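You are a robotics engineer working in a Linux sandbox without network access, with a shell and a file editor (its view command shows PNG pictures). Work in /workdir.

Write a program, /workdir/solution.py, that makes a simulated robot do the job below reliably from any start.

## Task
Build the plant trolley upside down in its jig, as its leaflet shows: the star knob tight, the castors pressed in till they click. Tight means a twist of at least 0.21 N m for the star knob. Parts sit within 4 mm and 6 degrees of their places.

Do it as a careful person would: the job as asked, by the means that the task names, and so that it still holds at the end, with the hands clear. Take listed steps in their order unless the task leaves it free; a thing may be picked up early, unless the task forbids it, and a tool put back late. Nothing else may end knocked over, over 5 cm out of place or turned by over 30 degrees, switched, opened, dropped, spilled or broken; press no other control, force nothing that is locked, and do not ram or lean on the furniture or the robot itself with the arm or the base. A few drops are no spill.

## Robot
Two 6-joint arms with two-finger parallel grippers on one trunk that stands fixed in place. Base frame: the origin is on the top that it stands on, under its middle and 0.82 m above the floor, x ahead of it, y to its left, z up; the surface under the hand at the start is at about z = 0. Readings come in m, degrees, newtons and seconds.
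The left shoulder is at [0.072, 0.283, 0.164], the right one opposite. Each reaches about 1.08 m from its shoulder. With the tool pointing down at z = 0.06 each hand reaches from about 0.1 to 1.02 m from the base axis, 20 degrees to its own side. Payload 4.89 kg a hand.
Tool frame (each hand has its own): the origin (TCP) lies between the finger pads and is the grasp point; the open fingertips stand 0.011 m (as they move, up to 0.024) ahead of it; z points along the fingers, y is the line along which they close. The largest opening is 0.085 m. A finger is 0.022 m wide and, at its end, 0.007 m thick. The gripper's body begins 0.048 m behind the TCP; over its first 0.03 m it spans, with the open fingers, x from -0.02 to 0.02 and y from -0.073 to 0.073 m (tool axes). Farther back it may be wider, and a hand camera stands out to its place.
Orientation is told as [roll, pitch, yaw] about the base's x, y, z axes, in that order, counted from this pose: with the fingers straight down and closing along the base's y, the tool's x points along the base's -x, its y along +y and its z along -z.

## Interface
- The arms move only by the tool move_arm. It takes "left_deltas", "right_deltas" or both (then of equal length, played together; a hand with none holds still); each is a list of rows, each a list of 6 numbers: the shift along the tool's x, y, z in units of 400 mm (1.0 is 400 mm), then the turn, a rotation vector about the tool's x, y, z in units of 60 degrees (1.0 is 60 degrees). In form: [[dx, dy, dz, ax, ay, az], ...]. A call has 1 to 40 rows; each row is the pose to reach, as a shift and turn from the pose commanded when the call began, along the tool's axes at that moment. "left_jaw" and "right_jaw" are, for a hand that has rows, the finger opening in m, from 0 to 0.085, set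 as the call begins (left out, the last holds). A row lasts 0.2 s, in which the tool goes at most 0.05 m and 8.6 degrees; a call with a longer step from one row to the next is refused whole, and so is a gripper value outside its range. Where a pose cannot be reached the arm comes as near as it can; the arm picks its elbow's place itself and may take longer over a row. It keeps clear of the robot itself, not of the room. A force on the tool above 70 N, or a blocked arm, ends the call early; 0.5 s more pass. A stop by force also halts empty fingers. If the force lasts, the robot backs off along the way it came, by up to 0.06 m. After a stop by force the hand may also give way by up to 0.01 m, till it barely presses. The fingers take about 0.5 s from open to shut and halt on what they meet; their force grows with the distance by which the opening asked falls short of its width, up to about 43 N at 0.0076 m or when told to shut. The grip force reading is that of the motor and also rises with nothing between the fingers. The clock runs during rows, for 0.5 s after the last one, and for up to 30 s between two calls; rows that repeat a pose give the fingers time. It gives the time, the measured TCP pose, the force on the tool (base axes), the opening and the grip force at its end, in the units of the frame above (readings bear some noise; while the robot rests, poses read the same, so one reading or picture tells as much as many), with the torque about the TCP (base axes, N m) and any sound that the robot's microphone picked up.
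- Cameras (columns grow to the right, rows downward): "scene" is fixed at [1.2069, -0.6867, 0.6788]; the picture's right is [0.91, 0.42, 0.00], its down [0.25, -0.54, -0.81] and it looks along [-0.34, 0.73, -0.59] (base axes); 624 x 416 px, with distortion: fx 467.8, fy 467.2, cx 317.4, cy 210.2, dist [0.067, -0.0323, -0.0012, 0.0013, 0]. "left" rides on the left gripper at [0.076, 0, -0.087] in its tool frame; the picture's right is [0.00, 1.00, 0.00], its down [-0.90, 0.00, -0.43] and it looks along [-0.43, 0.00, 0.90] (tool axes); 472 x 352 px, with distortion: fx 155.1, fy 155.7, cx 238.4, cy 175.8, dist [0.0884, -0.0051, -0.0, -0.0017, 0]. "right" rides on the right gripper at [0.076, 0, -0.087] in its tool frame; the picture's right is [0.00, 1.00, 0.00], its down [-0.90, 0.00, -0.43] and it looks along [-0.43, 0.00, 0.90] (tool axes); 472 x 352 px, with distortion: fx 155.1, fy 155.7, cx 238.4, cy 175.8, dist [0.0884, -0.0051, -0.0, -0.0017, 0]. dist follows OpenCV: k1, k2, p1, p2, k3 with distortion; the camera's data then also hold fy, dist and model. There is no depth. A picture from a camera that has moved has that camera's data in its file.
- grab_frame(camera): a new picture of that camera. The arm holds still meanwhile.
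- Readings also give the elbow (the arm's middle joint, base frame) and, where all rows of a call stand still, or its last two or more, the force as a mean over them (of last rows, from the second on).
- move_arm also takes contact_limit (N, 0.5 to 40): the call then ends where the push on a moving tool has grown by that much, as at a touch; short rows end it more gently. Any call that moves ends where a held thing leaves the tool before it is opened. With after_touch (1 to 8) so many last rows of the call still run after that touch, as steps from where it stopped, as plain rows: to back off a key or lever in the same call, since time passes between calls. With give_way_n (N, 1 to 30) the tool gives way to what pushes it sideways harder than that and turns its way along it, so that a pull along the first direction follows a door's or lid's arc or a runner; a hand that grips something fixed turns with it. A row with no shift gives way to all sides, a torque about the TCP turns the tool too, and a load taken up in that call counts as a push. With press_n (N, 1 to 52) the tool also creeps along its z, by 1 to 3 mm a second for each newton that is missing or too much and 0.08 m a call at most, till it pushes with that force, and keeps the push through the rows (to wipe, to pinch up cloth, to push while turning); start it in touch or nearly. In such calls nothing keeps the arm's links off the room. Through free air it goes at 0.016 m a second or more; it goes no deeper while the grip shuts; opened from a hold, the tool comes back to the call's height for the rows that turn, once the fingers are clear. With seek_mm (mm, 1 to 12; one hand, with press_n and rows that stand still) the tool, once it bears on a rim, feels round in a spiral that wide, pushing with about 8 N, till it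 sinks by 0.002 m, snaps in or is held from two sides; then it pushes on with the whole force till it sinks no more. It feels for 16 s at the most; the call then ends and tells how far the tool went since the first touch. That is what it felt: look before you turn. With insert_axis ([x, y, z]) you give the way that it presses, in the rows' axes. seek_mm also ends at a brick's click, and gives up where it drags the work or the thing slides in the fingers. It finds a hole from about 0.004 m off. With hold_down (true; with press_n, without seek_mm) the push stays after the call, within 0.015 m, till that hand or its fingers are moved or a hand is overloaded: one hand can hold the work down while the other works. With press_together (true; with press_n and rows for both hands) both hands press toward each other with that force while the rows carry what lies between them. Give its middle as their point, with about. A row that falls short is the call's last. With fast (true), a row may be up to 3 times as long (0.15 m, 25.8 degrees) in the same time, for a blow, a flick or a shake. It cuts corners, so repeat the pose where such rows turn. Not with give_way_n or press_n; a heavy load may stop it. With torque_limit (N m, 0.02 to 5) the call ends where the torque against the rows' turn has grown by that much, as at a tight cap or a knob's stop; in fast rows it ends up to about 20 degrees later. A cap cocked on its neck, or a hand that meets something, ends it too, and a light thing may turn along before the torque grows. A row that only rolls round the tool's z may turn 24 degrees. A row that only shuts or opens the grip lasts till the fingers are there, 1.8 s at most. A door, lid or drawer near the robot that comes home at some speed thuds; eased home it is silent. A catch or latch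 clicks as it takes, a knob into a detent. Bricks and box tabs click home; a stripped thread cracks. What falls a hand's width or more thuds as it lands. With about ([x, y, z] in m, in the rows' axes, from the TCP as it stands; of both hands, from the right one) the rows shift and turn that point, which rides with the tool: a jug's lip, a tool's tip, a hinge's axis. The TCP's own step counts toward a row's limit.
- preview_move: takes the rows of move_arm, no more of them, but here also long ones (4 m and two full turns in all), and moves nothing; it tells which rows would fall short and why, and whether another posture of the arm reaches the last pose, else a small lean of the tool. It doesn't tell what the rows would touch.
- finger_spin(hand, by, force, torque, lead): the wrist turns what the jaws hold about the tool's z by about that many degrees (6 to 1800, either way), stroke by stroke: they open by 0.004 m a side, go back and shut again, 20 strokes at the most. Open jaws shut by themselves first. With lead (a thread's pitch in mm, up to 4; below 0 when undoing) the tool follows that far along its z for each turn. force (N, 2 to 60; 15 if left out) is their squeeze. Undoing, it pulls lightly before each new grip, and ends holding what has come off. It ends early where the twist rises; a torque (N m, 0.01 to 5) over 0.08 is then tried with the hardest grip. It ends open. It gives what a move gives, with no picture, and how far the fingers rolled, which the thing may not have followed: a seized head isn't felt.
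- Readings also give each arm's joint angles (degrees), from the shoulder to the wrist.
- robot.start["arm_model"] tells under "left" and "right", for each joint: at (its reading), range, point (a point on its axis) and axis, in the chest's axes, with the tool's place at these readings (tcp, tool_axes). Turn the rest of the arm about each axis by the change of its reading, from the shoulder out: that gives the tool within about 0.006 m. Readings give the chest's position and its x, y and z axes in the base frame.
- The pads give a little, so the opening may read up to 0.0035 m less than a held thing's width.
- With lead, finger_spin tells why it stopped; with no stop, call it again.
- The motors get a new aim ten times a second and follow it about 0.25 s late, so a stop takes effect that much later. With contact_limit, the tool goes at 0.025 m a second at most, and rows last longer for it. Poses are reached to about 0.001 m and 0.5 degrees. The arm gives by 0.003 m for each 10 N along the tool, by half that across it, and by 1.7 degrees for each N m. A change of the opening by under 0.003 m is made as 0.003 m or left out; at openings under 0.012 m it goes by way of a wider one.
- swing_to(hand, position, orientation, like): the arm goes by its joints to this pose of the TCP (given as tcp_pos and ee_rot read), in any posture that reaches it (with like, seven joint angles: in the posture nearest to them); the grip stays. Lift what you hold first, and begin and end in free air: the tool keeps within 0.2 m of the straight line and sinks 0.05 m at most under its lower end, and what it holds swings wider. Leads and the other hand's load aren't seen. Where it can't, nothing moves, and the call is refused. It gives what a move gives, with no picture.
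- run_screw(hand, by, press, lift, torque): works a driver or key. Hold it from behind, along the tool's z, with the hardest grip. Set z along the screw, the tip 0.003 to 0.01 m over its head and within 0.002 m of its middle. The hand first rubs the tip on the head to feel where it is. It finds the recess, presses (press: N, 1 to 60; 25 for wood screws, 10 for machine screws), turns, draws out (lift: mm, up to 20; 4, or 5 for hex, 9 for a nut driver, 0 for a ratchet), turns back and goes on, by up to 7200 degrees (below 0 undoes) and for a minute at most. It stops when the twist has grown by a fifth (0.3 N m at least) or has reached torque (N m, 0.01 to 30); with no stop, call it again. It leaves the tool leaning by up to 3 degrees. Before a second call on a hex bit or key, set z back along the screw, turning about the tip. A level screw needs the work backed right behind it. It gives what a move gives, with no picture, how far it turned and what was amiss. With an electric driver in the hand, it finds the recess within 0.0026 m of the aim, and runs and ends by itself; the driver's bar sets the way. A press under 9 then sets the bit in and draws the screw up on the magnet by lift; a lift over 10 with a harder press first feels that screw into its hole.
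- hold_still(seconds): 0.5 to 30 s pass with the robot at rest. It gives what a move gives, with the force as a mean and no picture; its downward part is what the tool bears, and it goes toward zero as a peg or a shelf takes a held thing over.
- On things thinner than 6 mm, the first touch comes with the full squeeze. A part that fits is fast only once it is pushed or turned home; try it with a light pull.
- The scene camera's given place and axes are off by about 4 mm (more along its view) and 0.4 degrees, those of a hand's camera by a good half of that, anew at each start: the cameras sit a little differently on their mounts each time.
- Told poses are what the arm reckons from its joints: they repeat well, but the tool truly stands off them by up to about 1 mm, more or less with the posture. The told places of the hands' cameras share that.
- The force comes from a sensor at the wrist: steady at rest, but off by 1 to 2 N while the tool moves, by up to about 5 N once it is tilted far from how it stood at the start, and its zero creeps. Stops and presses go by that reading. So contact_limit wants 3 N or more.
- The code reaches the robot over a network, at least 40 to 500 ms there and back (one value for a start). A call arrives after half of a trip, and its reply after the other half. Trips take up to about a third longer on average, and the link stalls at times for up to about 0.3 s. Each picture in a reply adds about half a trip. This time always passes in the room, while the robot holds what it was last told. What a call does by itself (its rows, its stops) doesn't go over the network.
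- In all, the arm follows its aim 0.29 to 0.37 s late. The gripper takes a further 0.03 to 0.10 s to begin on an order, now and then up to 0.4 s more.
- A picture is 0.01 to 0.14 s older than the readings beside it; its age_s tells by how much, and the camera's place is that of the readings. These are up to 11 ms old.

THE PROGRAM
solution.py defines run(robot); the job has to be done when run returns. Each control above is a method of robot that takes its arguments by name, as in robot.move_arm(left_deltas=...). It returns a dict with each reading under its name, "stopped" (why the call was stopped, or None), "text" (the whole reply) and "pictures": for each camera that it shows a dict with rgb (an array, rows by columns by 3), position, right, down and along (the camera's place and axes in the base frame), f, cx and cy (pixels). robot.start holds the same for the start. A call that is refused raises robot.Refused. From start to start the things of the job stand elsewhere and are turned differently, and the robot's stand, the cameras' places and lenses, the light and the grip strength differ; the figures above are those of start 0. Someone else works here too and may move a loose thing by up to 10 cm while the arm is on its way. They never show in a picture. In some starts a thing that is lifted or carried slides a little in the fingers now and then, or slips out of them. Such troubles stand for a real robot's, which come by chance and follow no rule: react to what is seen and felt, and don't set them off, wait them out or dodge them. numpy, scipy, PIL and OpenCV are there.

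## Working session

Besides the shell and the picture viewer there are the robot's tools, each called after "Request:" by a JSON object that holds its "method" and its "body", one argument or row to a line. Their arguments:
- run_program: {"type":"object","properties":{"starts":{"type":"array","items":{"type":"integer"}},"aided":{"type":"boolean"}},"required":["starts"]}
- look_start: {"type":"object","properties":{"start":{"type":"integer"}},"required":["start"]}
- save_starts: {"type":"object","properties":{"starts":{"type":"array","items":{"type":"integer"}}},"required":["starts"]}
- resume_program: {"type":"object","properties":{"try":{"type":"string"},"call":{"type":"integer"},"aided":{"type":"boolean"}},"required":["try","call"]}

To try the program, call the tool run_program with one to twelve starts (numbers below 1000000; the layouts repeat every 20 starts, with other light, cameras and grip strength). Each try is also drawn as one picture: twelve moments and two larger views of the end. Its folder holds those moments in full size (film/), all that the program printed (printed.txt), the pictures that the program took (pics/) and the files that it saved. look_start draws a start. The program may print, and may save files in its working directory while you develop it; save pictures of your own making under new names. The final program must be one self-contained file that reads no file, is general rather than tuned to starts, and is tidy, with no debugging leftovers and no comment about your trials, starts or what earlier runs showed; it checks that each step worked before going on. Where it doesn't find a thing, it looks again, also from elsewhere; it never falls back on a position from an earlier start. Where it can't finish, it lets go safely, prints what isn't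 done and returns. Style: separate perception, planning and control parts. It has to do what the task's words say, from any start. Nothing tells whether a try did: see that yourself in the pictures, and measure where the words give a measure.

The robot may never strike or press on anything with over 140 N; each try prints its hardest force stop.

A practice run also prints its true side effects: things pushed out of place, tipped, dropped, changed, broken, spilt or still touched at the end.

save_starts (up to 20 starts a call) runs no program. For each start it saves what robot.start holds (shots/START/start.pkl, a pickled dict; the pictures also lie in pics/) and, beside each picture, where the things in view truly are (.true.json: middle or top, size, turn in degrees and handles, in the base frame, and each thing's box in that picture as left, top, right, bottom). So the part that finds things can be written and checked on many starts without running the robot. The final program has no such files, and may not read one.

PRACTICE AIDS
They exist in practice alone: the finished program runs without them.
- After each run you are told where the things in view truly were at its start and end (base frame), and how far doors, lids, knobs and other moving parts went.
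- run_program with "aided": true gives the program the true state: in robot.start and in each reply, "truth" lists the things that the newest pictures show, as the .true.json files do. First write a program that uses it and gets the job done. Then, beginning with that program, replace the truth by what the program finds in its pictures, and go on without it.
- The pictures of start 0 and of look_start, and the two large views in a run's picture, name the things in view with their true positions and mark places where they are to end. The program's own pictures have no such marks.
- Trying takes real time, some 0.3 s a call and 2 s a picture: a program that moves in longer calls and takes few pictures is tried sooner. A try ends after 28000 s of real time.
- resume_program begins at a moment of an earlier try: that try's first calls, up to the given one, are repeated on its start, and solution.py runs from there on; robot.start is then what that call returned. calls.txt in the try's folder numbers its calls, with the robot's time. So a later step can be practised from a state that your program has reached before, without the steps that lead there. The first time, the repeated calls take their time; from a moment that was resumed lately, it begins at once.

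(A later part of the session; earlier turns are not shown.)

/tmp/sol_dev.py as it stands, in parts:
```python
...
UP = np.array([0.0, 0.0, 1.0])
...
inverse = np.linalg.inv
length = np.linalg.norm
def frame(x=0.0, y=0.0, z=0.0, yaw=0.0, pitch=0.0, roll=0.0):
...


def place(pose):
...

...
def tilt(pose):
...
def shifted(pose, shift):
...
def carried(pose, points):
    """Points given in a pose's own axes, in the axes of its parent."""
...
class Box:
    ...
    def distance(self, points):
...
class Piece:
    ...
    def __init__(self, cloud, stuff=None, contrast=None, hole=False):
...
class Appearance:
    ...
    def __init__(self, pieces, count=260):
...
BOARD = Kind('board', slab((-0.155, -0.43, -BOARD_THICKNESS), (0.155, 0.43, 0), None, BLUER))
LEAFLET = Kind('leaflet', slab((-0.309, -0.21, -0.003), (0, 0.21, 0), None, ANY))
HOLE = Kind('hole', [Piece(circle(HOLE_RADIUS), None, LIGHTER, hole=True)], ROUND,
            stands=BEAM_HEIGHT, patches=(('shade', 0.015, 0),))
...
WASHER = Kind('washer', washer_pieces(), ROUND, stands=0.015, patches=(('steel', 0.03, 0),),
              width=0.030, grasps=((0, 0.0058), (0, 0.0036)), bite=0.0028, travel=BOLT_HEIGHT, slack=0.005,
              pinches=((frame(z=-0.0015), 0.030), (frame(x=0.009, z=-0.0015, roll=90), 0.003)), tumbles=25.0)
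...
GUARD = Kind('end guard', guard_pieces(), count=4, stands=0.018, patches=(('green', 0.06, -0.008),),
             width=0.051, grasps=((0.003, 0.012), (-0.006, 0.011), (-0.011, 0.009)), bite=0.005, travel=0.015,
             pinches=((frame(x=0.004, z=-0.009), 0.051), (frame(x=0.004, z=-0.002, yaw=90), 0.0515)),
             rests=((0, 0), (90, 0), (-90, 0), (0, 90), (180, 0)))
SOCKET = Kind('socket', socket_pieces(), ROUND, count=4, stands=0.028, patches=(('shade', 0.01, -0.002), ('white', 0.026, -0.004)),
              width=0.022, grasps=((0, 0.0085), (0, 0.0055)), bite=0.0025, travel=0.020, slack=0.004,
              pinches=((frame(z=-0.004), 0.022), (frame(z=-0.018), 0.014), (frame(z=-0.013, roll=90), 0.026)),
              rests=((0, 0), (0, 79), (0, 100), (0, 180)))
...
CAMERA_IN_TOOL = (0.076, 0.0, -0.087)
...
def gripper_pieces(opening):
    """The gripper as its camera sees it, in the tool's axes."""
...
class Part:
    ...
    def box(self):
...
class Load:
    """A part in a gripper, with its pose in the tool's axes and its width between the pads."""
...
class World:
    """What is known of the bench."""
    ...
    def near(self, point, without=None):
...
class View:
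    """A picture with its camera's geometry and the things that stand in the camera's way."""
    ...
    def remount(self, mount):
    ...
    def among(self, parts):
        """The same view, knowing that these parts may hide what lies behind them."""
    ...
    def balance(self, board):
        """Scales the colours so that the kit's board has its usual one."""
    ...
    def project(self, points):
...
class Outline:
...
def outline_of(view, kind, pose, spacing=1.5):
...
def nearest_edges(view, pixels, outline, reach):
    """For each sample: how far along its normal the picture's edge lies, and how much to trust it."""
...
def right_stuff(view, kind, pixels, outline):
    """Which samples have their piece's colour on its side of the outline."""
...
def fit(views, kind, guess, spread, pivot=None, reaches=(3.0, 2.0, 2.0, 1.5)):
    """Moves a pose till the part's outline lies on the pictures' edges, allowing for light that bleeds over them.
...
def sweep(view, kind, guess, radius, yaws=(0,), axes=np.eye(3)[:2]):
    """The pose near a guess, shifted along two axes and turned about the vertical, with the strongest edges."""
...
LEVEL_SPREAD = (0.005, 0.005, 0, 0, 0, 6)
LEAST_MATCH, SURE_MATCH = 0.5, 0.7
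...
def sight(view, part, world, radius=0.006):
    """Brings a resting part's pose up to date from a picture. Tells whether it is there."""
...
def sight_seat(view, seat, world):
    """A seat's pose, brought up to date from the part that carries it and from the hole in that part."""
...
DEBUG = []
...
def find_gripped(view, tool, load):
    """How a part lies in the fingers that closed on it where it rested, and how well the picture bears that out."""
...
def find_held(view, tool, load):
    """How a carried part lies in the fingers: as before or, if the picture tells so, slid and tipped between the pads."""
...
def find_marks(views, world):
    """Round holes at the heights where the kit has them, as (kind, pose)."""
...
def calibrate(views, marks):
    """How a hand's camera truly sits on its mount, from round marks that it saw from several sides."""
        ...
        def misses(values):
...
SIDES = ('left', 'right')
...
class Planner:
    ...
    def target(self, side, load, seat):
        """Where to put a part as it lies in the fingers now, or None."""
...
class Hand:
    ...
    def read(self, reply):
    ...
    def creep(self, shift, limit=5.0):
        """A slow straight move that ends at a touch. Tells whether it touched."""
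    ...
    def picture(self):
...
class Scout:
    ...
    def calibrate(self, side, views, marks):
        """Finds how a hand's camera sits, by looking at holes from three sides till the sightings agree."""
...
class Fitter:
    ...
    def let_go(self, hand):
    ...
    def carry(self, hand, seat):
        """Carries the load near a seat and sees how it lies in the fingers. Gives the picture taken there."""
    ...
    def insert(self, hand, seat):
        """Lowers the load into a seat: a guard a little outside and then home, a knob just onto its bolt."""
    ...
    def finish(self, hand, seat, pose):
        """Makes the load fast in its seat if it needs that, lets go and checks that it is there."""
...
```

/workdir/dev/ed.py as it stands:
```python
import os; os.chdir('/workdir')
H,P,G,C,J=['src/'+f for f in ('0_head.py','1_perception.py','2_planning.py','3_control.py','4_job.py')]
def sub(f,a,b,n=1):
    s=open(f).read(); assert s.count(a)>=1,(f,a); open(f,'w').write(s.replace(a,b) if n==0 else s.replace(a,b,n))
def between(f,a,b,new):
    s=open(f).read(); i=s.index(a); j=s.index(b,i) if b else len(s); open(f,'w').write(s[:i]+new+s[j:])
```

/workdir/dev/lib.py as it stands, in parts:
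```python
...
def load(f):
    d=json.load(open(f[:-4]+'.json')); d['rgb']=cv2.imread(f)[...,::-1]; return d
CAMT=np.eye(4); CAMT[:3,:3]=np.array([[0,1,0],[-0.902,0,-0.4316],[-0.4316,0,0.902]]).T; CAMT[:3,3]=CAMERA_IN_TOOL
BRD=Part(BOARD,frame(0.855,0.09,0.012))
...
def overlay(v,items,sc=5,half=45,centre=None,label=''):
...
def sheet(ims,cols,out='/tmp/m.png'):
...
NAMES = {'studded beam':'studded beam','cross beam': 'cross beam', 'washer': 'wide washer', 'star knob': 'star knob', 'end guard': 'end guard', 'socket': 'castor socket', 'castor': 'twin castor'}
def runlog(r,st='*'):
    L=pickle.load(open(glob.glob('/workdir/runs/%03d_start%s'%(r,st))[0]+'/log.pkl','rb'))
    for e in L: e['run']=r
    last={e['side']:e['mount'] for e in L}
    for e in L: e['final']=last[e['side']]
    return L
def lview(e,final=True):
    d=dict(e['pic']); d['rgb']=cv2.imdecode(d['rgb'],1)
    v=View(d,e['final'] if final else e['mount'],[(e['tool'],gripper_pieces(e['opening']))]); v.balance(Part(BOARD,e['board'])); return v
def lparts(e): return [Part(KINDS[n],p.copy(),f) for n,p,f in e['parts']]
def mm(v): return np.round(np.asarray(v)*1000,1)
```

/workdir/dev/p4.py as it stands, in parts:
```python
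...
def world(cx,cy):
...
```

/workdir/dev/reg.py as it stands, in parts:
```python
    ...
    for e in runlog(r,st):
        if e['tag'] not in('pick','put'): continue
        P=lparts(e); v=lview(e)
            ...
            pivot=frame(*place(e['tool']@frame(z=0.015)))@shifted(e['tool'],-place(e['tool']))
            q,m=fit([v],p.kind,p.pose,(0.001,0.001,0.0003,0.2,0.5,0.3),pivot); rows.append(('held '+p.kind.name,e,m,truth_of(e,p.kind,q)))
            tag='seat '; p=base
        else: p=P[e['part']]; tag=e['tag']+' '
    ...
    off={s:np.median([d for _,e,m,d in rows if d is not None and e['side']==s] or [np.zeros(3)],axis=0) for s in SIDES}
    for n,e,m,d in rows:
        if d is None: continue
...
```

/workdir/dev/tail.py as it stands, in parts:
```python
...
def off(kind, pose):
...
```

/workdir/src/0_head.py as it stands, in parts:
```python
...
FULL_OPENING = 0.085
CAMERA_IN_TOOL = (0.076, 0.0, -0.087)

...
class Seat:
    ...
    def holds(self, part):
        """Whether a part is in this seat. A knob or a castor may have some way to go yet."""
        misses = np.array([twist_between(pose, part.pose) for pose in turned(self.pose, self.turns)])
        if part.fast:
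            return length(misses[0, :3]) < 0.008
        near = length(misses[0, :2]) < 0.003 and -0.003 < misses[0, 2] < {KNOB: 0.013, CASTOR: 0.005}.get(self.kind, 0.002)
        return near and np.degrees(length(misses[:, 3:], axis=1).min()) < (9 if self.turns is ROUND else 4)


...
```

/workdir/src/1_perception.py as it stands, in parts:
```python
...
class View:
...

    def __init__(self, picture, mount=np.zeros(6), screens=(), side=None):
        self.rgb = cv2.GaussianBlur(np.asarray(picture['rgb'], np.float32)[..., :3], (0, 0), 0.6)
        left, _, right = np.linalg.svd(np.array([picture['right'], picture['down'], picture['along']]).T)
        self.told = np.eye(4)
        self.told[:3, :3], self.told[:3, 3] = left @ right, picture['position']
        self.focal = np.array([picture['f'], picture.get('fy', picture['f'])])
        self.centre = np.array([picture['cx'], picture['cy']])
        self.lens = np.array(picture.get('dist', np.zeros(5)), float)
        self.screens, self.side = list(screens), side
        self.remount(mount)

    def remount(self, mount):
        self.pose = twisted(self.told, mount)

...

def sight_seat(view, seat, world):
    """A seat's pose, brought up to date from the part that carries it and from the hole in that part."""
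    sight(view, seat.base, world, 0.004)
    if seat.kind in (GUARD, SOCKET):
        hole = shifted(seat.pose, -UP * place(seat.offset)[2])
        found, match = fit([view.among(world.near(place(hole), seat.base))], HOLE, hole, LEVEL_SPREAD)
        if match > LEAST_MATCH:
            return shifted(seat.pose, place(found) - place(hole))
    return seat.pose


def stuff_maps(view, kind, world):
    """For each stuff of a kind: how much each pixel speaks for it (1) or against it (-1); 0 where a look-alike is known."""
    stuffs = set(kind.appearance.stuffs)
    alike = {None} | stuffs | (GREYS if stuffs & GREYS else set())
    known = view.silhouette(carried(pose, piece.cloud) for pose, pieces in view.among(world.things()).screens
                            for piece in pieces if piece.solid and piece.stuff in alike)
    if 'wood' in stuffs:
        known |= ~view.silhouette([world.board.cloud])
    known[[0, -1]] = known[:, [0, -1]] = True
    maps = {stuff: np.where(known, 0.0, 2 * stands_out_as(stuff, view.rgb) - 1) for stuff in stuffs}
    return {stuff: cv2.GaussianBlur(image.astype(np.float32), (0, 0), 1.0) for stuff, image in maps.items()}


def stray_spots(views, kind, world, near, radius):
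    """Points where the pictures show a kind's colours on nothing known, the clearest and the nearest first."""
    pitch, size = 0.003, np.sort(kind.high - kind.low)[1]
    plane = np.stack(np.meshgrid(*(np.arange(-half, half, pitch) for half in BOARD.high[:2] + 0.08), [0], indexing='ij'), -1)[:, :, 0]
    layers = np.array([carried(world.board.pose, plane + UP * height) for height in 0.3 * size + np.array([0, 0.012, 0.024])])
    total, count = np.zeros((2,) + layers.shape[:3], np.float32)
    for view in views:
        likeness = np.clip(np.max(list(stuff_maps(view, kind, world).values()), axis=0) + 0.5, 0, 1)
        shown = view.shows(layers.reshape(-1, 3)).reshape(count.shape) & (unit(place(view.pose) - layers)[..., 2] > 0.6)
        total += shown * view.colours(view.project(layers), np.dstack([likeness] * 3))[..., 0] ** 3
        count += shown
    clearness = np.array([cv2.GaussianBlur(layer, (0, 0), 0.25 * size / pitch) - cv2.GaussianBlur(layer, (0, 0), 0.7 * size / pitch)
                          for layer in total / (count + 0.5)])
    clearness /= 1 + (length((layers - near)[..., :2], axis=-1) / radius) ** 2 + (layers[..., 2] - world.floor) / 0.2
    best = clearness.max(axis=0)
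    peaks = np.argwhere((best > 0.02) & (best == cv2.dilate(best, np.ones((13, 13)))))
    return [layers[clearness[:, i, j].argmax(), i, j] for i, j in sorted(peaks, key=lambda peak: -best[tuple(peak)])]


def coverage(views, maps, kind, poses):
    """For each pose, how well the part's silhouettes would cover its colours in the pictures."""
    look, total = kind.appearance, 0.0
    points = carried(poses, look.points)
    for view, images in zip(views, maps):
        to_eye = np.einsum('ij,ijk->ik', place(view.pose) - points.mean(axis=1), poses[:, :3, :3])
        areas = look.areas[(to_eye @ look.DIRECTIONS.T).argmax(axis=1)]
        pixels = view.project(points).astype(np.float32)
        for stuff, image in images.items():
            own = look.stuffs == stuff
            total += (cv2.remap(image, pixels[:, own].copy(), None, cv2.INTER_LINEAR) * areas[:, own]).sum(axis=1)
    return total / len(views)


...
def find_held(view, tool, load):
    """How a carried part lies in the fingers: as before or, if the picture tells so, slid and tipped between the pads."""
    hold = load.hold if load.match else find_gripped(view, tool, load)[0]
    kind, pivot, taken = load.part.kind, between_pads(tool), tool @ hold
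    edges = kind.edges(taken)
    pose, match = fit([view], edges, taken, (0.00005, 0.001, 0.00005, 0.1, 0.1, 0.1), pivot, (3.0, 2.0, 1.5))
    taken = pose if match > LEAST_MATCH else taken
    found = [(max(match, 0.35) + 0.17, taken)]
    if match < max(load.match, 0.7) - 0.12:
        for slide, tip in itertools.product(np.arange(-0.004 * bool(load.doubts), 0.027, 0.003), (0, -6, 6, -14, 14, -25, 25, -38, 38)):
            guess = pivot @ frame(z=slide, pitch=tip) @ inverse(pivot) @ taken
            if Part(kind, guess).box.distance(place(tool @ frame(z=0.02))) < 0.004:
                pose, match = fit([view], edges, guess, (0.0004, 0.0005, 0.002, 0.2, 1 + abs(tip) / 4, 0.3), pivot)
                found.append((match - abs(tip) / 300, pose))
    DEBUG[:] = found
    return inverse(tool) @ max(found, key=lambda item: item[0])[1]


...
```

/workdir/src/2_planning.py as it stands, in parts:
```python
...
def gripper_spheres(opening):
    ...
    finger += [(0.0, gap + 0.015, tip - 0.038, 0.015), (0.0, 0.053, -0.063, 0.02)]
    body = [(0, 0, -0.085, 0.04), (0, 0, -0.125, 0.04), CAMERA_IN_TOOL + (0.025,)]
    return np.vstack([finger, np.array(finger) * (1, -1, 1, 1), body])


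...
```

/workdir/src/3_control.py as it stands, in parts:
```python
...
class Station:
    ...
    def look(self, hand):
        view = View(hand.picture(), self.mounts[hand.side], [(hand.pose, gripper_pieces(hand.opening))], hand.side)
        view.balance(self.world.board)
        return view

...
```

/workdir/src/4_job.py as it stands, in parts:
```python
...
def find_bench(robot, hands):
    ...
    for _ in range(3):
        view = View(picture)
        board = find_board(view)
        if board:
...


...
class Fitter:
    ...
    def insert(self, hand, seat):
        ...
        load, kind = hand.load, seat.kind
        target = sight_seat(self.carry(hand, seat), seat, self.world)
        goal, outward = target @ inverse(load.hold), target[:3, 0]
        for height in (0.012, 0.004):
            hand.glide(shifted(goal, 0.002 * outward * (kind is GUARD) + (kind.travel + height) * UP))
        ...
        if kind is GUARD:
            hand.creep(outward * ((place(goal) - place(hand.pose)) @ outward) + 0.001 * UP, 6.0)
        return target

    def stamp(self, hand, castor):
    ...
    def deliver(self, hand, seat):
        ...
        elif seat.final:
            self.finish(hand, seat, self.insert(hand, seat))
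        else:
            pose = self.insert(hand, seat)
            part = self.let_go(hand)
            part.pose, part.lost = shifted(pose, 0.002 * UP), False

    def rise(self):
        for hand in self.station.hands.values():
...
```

```bash
cd /workdir/dev && python3 - <<'EOF'
from ed import *
sub(H,"CAMERA_IN_TOOL = (0.076, 0.0, -0.087)","CAMERA_IN_TOOL = frame(0.076, 0.0, -0.087, pitch=-25.6) @ frame(yaw=90)")
sub(G,"CAMERA_IN_TOOL + (0.025,)","(*place(CAMERA_IN_TOOL), 0.025)")
between(P,"    def __init__(self, picture, mount=np.zeros(6)","    def remount",'''    def __init__(self, picture, told, mount=np.zeros(6), screens=(), side=None):
        self.rgb = cv2.GaussianBlur(np.asarray(picture['rgb'], np.float32)[..., :3], (0, 0), 0.6)
        self.focal = np.array([picture['f'], picture.get('fy', picture['f'])])
        self.centre = np.array([picture['cx'], picture['cy']])
        self.lens = np.array(picture.get('dist', np.zeros(5)), float)
        self.told, self.screens, self.side = told, list(screens), side
        self.remount(mount)

    @staticmethod
    def of_scene(picture):
        told = frame(*picture['position'])
        left, _, right = np.linalg.svd(np.array([picture['right'], picture['down'], picture['along']]).T)
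        told[:3, :3] = left @ right
        return View(picture, told)

    @staticmethod
    def of_hand(picture, tool, opening, mount, side):
        """The camera's place follows from the tool's pose, so that what it sees is placed as the fingers need it."""
        return View(picture, tool @ CAMERA_IN_TOOL, mount, [(tool, gripper_pieces(opening))], side)

''')
sub(C,"View(hand.picture(), self.mounts[hand.side], [(hand.pose, gripper_pieces(hand.opening))], hand.side)","View.of_hand(hand.picture(), hand.pose, hand.opening, self.mounts[hand.side], hand.side)")
sub(J,"view = View(picture)","view = View.of_scene(picture)")
between(P,"def sight_seat","def stuff_maps",'''def sight_seat(view, seat, world):
    """Brings the pose of the part that carries a seat up to date, going by the seat's hole where it has one."""
    sight(view, seat.base, world, 0.004)
    if seat.kind in (GUARD, SOCKET):
        hole = shifted(seat.pose, -UP * place(seat.offset)[2])
        found, match = fit([view.among(world.near(place(hole), seat.base))], HOLE, hole, LEVEL_SPREAD)
        if match > LEAST_MATCH:
            seat.base.pose = shifted(seat.base.pose, place(found) - place(hole))


''')
between(P,"    clearness /= 1 + (length((layers - near)","def coverage",'''    clearness /= 1 + (layers[..., 2] - world.floor) / 0.2
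    best = clearness.max(axis=0)
    peaks = np.argwhere((best > 0.02) & (best == cv2.dilate(best, np.ones((13, 13)))))
    spots = [(layers[clearness[:, i, j].argmax(), i, j], best[i, j]) for i, j in peaks]
    ranked = [(value / (1 + (length((spot - near)[:2]) / radius) ** 2), spot) for spot, value in spots]
    return [spot for value, spot in sorted(ranked, key=lambda item: -item[0]) if value > 0.015]


''')
sub(J,'''        target = sight_seat(self.carry(hand, seat), seat, self.world)
        goal, outward = target @ inverse(load.hold), target[:3, 0]
''','''        sight_seat(self.carry(hand, seat), seat, self.world)
        goal, outward = seat.pose @ inverse(load.hold), seat.pose[:3, 0]
''')
sub(J,'''            hand.creep(outward * ((place(goal) - place(hand.pose)) @ outward) + 0.001 * UP, 6.0)
        return target
''','''            hand.creep(outward * ((place(goal) - place(hand.pose)) @ outward - 0.001) + 0.001 * UP, 6.0)
''')
sub(J,'''            self.finish(hand, seat, self.insert(hand, seat))
        else:
            pose = self.insert(hand, seat)
            part = self.let_go(hand)
            part.pose, part.lost = shifted(pose, 0.002 * UP), False
''','''            self.insert(hand, seat)
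            self.finish(hand, seat, seat.pose)
        else:
            self.insert(hand, seat)
            part = self.let_go(hand)
            part.pose, part.lost = shifted(seat.pose, 0.002 * UP), False
''')
sub(H,"length(misses[0, :2]) < 0.003 and","length(misses[0, :2]) < 0.0035 and")
# dev lib
sub('dev/lib.py',"CAMT=np.eye(4); CAMT[:3,:3]=np.array([[0,1,0],[-0.902,0,-0.4316],[-0.4316,0,0.902]]).T; CAMT[:3,3]=CAMERA_IN_TOOL","CAMT=CAMERA_IN_TOOL")
between('dev/lib.py',"def runlog","def lparts",'''def runlog(r,st='*'):
    d=glob.glob('/workdir/runs/%03d_start%s'%(r,st))[0]; L=pickle.load(open(d+'/log.pkl','rb'))
    for e in L: e['run']=r
    last={e['side']:e['mount'] for e in L}
    if r<=17:
        f='/tmp/mount_%d_%s.pkl'%(r,st)
        if not os.path.exists(f):
            for e in L: e['final']=np.zeros(6)
            E=[e for e in L if e['n']<45 and e['tag'] not in('pick','put','grip')][:14]; V=[lview(e) for e in E]
            marks=find_marks(V[:8],World(Part(BOARD,E[0]['board']),Part(LEAFLET,E[0]['leaflet'])))
            m={s:calibrate([v for v in V if v.side==s],marks) for s in SIDES}; print(r,st,[(mm(x[0][:3]),np.degrees(x[0][3:]).round(2),x[1:]) for x in m.values()])
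            pickle.dump({s:m[s][0] for s in SIDES},open(f,'wb'))
        last=pickle.load(open(f,'rb'))
    for e in L: e['final']=last[e['side']]
    return L
def lview(e,final=True):
    d=dict(e['pic']); d['rgb']=cv2.imdecode(d['rgb'],1)
    v=View.of_hand(d,e['tool'],e['opening'],e['final'] if final else e['mount'],e['side']); v.balance(Part(BOARD,e['board'])); return v
''')
sub('dev/reg.py',"if e['tag'] not in('pick','put'): continue","if e['tag'] not in('pick','put','finish'): continue")
sub('dev/reg.py',"    for n,e,m,d in rows:","    print(r,st,{s:mm(o) for s,o in off.items()})\n    for n,e,m,d in rows:")
sub('dev/reg.py',"(0.001,0.001,0.0003,0.2,0.5,0.3),pivot);","(0.001,0.002,0.0003,0.2,0.5,0.3),pivot,(5.,4.,3.,2.,1.5));")
EOF
echo "[(14,100),(14,101),(14,102),(14,103),(15,104),(17,105),(17,106)]" > runs.txt; python3 reg.py
```

```text
14 100 [(array([-0. , -0.8,  4.4]), array([-0.06, -0.2 , -0.21]), (11, 0.042435628950229905)), (array([3. , 2.3, 2.5]), array([-0.21,  0.2 , -0.32]), (24, 0.053991805587706665))]
14 100 {'left': array([ 0.1,  0.1, -0. ]), 'right': array([-0.3, -0.2,  0. ])}
14 101 [(array([ 1.7, -0.4, -3.3]), array([ 0.05, -0.17, -0.09]), (13, 0.07555685429491632)), (array([ 1.1,  0.6, -3.2]), array([ 0.15,  0.06, -0.06]), (25, 0.07613412297877177))]
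14 101 {'left': array([ 0.1,  0.1, -0. ]), 'right': array([-0.1, -0.1, -0. ])}
14 102 [(array([ 1.2, -0.8, -6.6]), array([0.22, 0.01, 0.09]), (13, 0.09537212938620598)), (array([ 1. , -0.8,  1.5]), array([0.1 , 0.07, 0.17]), (26, 0.07597359402660686))]
14 102 {'left': array([-0.4,  0. ,  0.9]), 'right': array([ 0.3, -0.5,  0.5])}
14 103 [(array([-2.8,  1.1,  0.1]), array([-0.27,  0.03,  0.06]), (10, 0.09237064524843674)), (array([-3.2,  2. ,  0.9]), array([ 0.17,  0.14, -0.14]), (24, 0.08183966162663125))]
14 103 {'left': array([-0.4,  0. ,  0. ]), 'right': array([ 0.2, -0.4,  0. ])}
15 104 [(array([-0.2, -0. , -2.1]), array([-0.  ,  0.06, -0.06]), (13, 0.055713665785717126)), (array([-0.6,  1.4,  4.3]), array([0.21, 0.17, 0.08]), (25, 0.07972122354408384))]
15 104 {'left': array([-0.2, -0. ,  0.5]), 'right': array([0.2, 0.3, 0. ])}
17 105 [(array([-1.1, -0. ,  4.3]), array([ 0.08, -0.1 , -0.14]), (18, 0.09972429581374344)), (array([-0.2,  1.1,  3.3]), array([ 0.06, -0.  ,  0.05]), (25, 0.09595380413387034))]Traceback (most recent call last):
  File "/workdir/dev/reg.py", line 15, in <module>
    p=P[e['load'][0]]; p.pose=e['tool']@e['load'][1]; base=P[e['seat'][0]]
                                                             ~~~~~~~~~^^^
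TypeError: 'NoneType' object is not subscriptable
```

```bash
cd /workdir/dev && python3 - <<'EOF'
from ed import *
sub('dev/reg.py',"; base=P[e['seat'][0]]","")
sub('dev/reg.py',"            tag='seat '; p=base","            if not e['seat']: continue\n            tag='seat '; p=P[e['seat'][0]]")
EOF
python3 reg.py | grep -v "array(\[.*array(\[.*array(\[";  python3 held.py
```

```text
14 100 {'left': array([ 0.1,  0.1, -0. ]), 'right': array([-0.3, -0.2,  0. ])}
14 101 {'left': array([ 0.1,  0.1, -0. ]), 'right': array([-0.1, -0.1, -0. ])}
14 102 {'left': array([-0.4,  0. ,  0.9]), 'right': array([ 0.3, -0.5,  0.5])}
14 103 {'left': array([-0.4,  0. ,  0. ]), 'right': array([ 0.2, -0.4,  0. ])}
15 104 {'left': array([-0.2, -0. ,  0.5]), 'right': array([0.2, 0.3, 0. ])}
17 105 {'left': array([ 0.6, -1. , -0. ]), 'right': array([-0.1,  0.7,  0. ])}
17 106 {'left': array([-0.3, -0.2, -0. ]), 'right': array([-0.2,  0.7,  0. ])}
finish castor        n  8 match min 0.70 mean 0.85  err mean 0.60 max 1.2
finish cross beam    n  2 match min 1.00 mean 1.00  err mean 0.82 max 1.2
finish end guard     n 11 match min 0.97 mean 0.99  err mean 0.53 max 1.0
finish socket        n  9 match min 0.98 mean 1.00  err mean 0.52 max 0.9
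finish star knob     n  2 match min 1.00 mean 1.00  err mean 1.01 max 1.3
finish washer        n  2 match min 0.87 mean 0.89  err mean 0.57 max 0.8
held castor          n 18 match min 0.36 mean 0.75  err mean 1.16 max 2.9
held cross beam      n  7 match min 0.90 mean 0.93  err mean 0.51 max 0.9
held end guard       n 27 match min 0.52 mean 0.77  err mean 0.80 max 2.3
held socket          n 21 match min 0.60 mean 0.82  err mean 0.75 max 1.4
held star knob       n  5 match min 0.49 mean 0.59  err mean 1.34 max 2.2
held washer          n  6 match min 0.76 mean 0.87  err mean 0.64 max 1.3
pick castor          n 21 match min 0.79 mean 0.87  err mean 0.62 max 1.4
pick cross beam      n  7 match min 0.91 mean 0.96  err mean 0.18 max 0.3
pick end guard       n 38 match min 0.95 mean 0.99  err mean 0.49 max 1.5
pick socket          n 25 match min 0.95 mean 1.00  err mean 0.40 max 1.1
pick star knob       n  6 match min 0.98 mean 1.00  err mean 1.07 max 1.7
pick washer          n  7 match min 0.47 mean 0.66  err mean 0.41 max 1.1
put castor           n  7 match min 0.66 mean 0.83  err mean 0.75 max 1.1
put cross beam       n  5 match min 0.97 mean 0.99  err mean 0.83 max 1.5
put end guard        n 12 match min 0.99 mean 0.99  err mean 0.59 max 1.2
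put socket           n 11 match min 0.95 mean 1.00  err mean 0.37 max 0.9
put star knob        n  3 match min 0.99 mean 1.00  err mean 1.42 max 1.8
put washer           n  3 match min 0.82 mean 0.88  err mean 0.38 max 0.5
seat cross beam      n 11 match min 0.79 mean 0.89  err mean 0.55 max 1.0
seat end guard       n 22 match min 0.99 mean 1.00  err mean 0.43 max 1.0
seat socket          n 17 match min 0.94 mean 0.99  err mean 0.39 max 0.9
seat studded beam    n 24 match min 0.68 mean 0.89  err mean 0.58 max 2.1
14/100:80 held star knob 0.52 1.3; 14/101:323 held castor 0.36 1.9; 14/102:79 pick washer 0.47 0.1; 14/103:77 held star knob 0.49 2.2; 17/105:160 held end guard 0.65 2.3; 17/105:438 held castor 0.72 2.9; 17/106:184 held end guard 0.52 0.7
14/100:80 star knob       A 0.53 nom 0.48 [ 0.  0. -0.]  -0 | alt 0.54 [-0.1  0.   1.2]  -0 | true-est [0.9 0.5 0.3] tilt 0/0
14/100:208 socket          A 0.00 nom 0.35 [-0.  0.  0.]  -0 | alt 0.52 [-0.  0.  0.]  -0 | true-est [ 31.5 169.  -55.8] tilt 0/0
14/101:323 castor     SLID A 0.00 nom 0.35 [ 0. -0. -0.]   0 | alt 0.82 [-7.2 -0.1 25. ]   6 | true-est [-0.4 -1.1  3.5] tilt 5/7
14/103:77 star knob       A 0.00 nom 0.45 [-0. -0.  0.]   0 | alt 0.38 [-0.   0.3 -0.4]  -0 | true-est [ 0.3  2.1 -0.4] tilt 0/0
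17/105:160 end guard       A 0.88 nom 0.65 [ 0.  -0.1  0. ]   0 | alt 0.66 [-0.1 -0.1  0.2]  -0 | true-est [0.2 1.2 0.2] tilt 0/0
17/105:207 end guard       A 0.86 nom 0.65 [0. 0. 0.]   0 | alt 0.66 [-0.1  0.   0.2]   0 | true-est [-1.   0.3  0.2] tilt 0/0
17/105:240 end guard       A 0.87 nom 0.67 [-0.  0. -0.]   0 | alt 0.67 [ 0.   0.  -0.1]   0 | true-est [-0.3 -0.9 -0.3] tilt 1/0
17/106:184 end guard       A 0.85 nom 0.52 [-0.   0.1 -0. ]   0 | alt 0.75 [-0.9 -0.1  3.5]   3 | true-est [-0.3  0.9  1.1] tilt 5/3
17/106:200 end guard       A 0.85 nom 0.67 [-0. -0. -0.]   0 | alt 0.67 [-0.5 -0.2  0.7]  -0 | true-est [-1.  -1.2 -0.3] tilt 0/0
17/106:298 socket          A 0.88 nom 0.75 [-0.   0.5 -0. ]   0 | alt 0.82 [-0.2  0.7  0.6]  -0 | true-est [ 0.4 -0.   0.1] tilt 0/0
17/106:334 castor     SLID A 0.81 nom 0.65 [0.  0.5 0. ]  -0 | alt 0.83 [-3.2 -0.   3.2]  -6 | true-est [0.4 0.3 2.9] tilt 1/6
17/106:413 castor          A 0.77 nom 0.51 [-0.   0.3  0. ]   0 | alt 0.85 [-1.7  0.2  6.6]  -0 | true-est [ 1.  -0.3  1.5] tilt 2/0
85
```

```bash
cd /workdir/dev && cat > s7.py <<'EOF'
from lib import *
ims=[]; L=runlog(int(sys.argv[1]),sys.argv[2])
for n in map(int,sys.argv[3:]):
    b=[e for e in L if e['n']==n][0]; a=[e for e in L if e['n']<n and e['tag']=='grip'][-1]
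    p=lparts(a)[a['load'][0]]; va,vb=lview(a),lview(b); h,m=find_gripped(va,a['tool'],Load(p,a['load'][1],0)); h2=find_held(vb,b['tool'],Load(p,h,0,m))
    c=va.project(carried(a['tool']@h,[p.kind.middle]))[0]
    ims+=[overlay(va,[(p.kind,a['tool']@h)],5,40,c,'A %d %.2f'%(a['n'],m)),overlay(vb,[(p.kind,b['tool']@h)],5,40,c,'B %d %.2f'%(n,DEBUG[0][0]-0.17)),overlay(vb,[(p.kind,b['tool']@h2)],5,40,c,'B best %.2f'%max(i[0] for i in DEBUG))]
sheet(ims,3)
EOF
python3 s7.py 17 106 334 413 184
```

```text
(no output)
```

View /tmp/m.png

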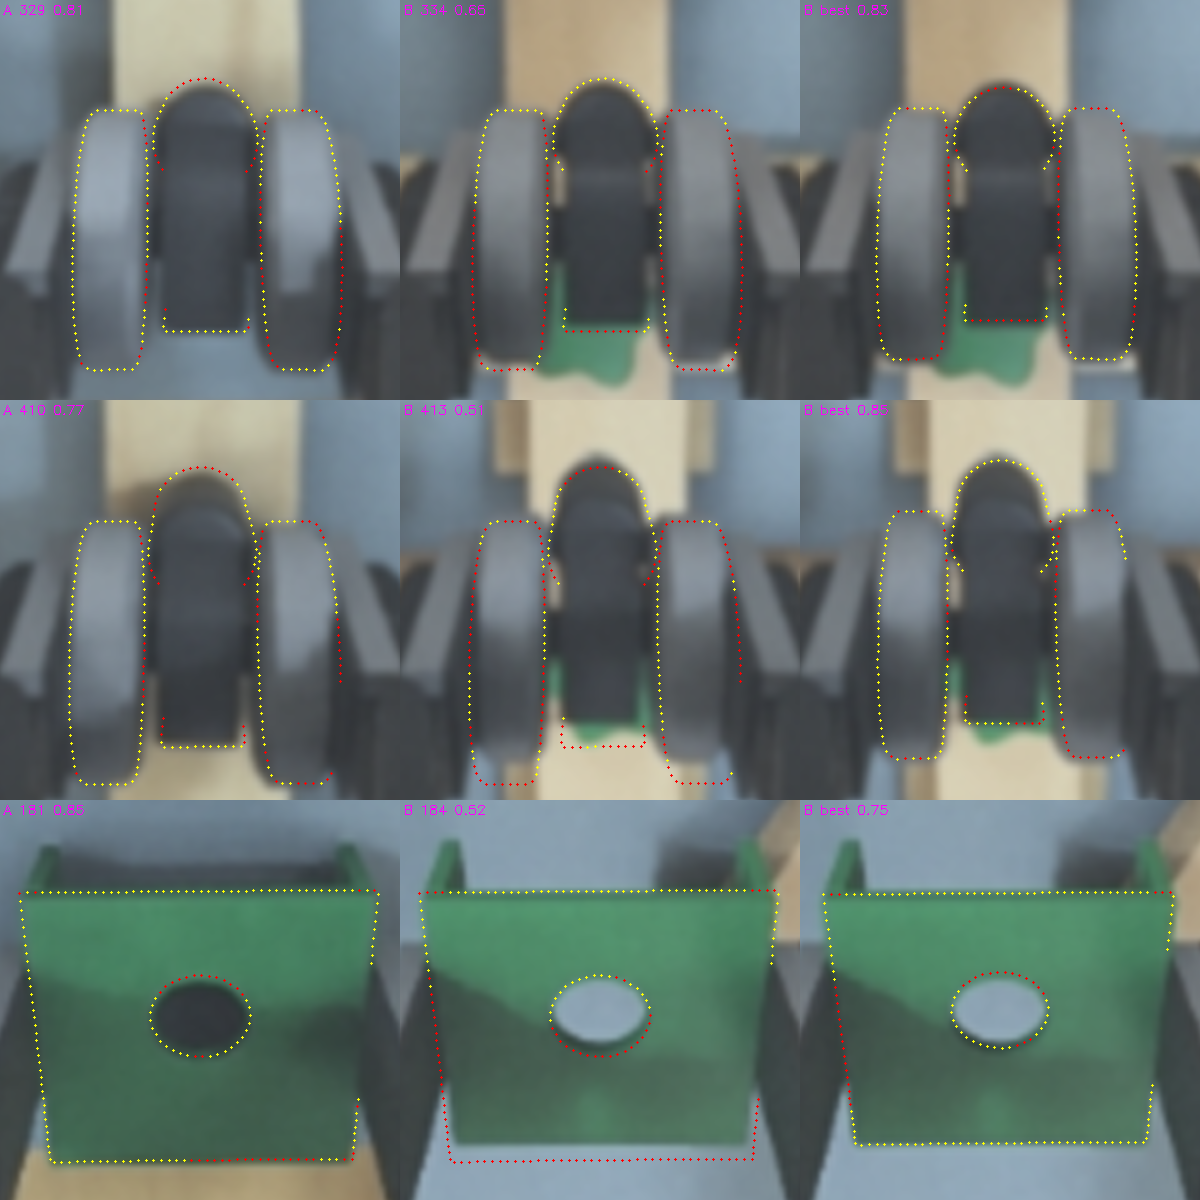

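```bash
cd /workdir/dev && python3 - <<'EOF'
from ed import *
sub(P,'''                found.append((match - abs(tip) / 300, pose))''','''                found.append((match - np.interp(tilt(inverse(taken) @ pose), (0, 8, 40), (0, 0.1, 0.18)), pose))''')
EOF
python3 held.py | tail -9; cat > s8.py <<'EOF'
from lib import *
RUNS=eval(open('/workdir/dev/runs.txt').read()); ims=[]
for r,st in RUNS:
    for e in runlog(r,st):
        if e['tag'] not in('pick','put','finish') or e['load'] or e['part'] is None: continue
        P=lparts(e); p=P[e['part']]
        if p.kind is not WASHER: continue
        v=lview(e).among([o for o in P if o is not p and p.box.distance(place(o.pose))<0.15]); q,m=fit([v],WASHER,sweep(v,WASHER,p.pose,0.005),LEVEL_SPREAD)
        o=outline_of(v,WASHER,q); px=v.project(carried(q,o.points)); g,t=nearest_edges(v,px,o,1.5); rs=right_stuff(v,WASHER,px,o)
        print(st,e['tag'],'%.2f'%m,[(int(n),int((o.owners==n).sum()),round(t[o.owners==n].mean(),2),round((np.abs(g[o.owners==n])<1.1).mean(),2),round(rs[o.owners==n].mean(),2)) for n in np.unique(o.owners)])
        ims.append(overlay(v,[(WASHER,q)],8,20,label='%d %.2f'%(st,m)))
sheet(ims,4)
EOF
python3 s8.py | sed 's/np.float..//g'
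```

```text
17/105:160 end guard       A 0.88 nom 0.65 [ 0.  -0.1  0. ]   0 | alt 0.66 [-0.1 -0.1  0.2]  -0 | true-est [0.2 1.2 0.2] tilt 0/0
17/105:207 end guard       A 0.86 nom 0.65 [0. 0. 0.]   0 | alt 0.66 [-0.1  0.   0.2]   0 | true-est [-1.   0.3  0.2] tilt 0/0
17/105:240 end guard       A 0.87 nom 0.67 [-0.  0. -0.]   0 | alt 0.68 [ 0.1  0.  -0.1]  -0 | true-est [-0.3 -0.9 -0.3] tilt 1/0
17/106:184 end guard       A 0.85 nom 0.52 [-0.   0.1 -0. ]   0 | alt 0.76 [-0.9 -0.1  3.5]   3 | true-est [-0.3  0.9  1.1] tilt 5/3
17/106:200 end guard       A 0.85 nom 0.67 [-0. -0. -0.]   0 | alt 0.67 [-0.2 -0.1  0.2]   0 | true-est [-1.  -1.2 -0.3] tilt 0/0
17/106:298 socket          A 0.88 nom 0.75 [-0.   0.5 -0. ]   0 | alt 0.82 [-0.2  0.7  0.6]  -0 | true-est [ 0.4 -0.   0.1] tilt 0/0
17/106:334 castor          A 0.81 nom 0.65 [0.  0.5 0. ]  -0 | alt 0.80 [-2.4 -0.1  3.7]  -1 | true-est [-1.2  0.9 -1.3] tilt 1/0
17/106:413 castor          A 0.77 nom 0.51 [-0.   0.3  0. ]   0 | alt 0.85 [-1.7  0.2  6.6]  -0 | true-est [ 1.  -0.3  1.5] tilt 2/0
85
100 pick 0.63 [(0, 13, (1.0), (0.15), (1.0)), (3, 58, (0.89), (0.98), (1.0))]
100 put 0.93 [(0, 13, (0.89), (0.92), (1.0)), (3, 57, (1.0), (1.0), (1.0))]
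101 pick 0.62 [(0, 12, (1.0), (0.0), (1.0)), (3, 55, (0.9), (0.98), (1.0))]
101 put 0.89 [(0, 12, (0.95), (0.75), (1.0)), (3, 55, (1.0), (1.0), (1.0))]
102 pick 0.47 [(0, 12, (1.0), (0.0), (1.0)), (3, 55, (0.82), (0.93), (1.0))]
103 pick 0.60 [(0, 13, (1.0), (0.0), (1.0)), (3, 56, (0.94), (1.0), (1.0))]
103 put 0.82 [(0, 13, (1.0), (0.54), (1.0)), (3, 56, (1.0), (1.0), (1.0))]
104 pick 0.90 [(0, 13, (1.0), (0.85), (1.0)), (3, 49, (0.94), (0.98), (1.0))]
105 pick 0.82 [(0, 13, (1.0), (0.38), (1.0)), (3, 58, (0.95), (0.98), (1.0))]
105 finish 0.91 [(0, 13, (0.93), (0.85), (1.0)), (3, 57, (1.0), (1.0), (1.0))]
106 pick 0.60 [(0, 13, (1.0), (0.15), (1.0)), (3, 56, (0.86), (0.96), (1.0))]
106 finish 0.87 [(0, 13, (0.9), (0.69), (1.0)), (3, 55, (1.0), (1.0), (1.0))]
```

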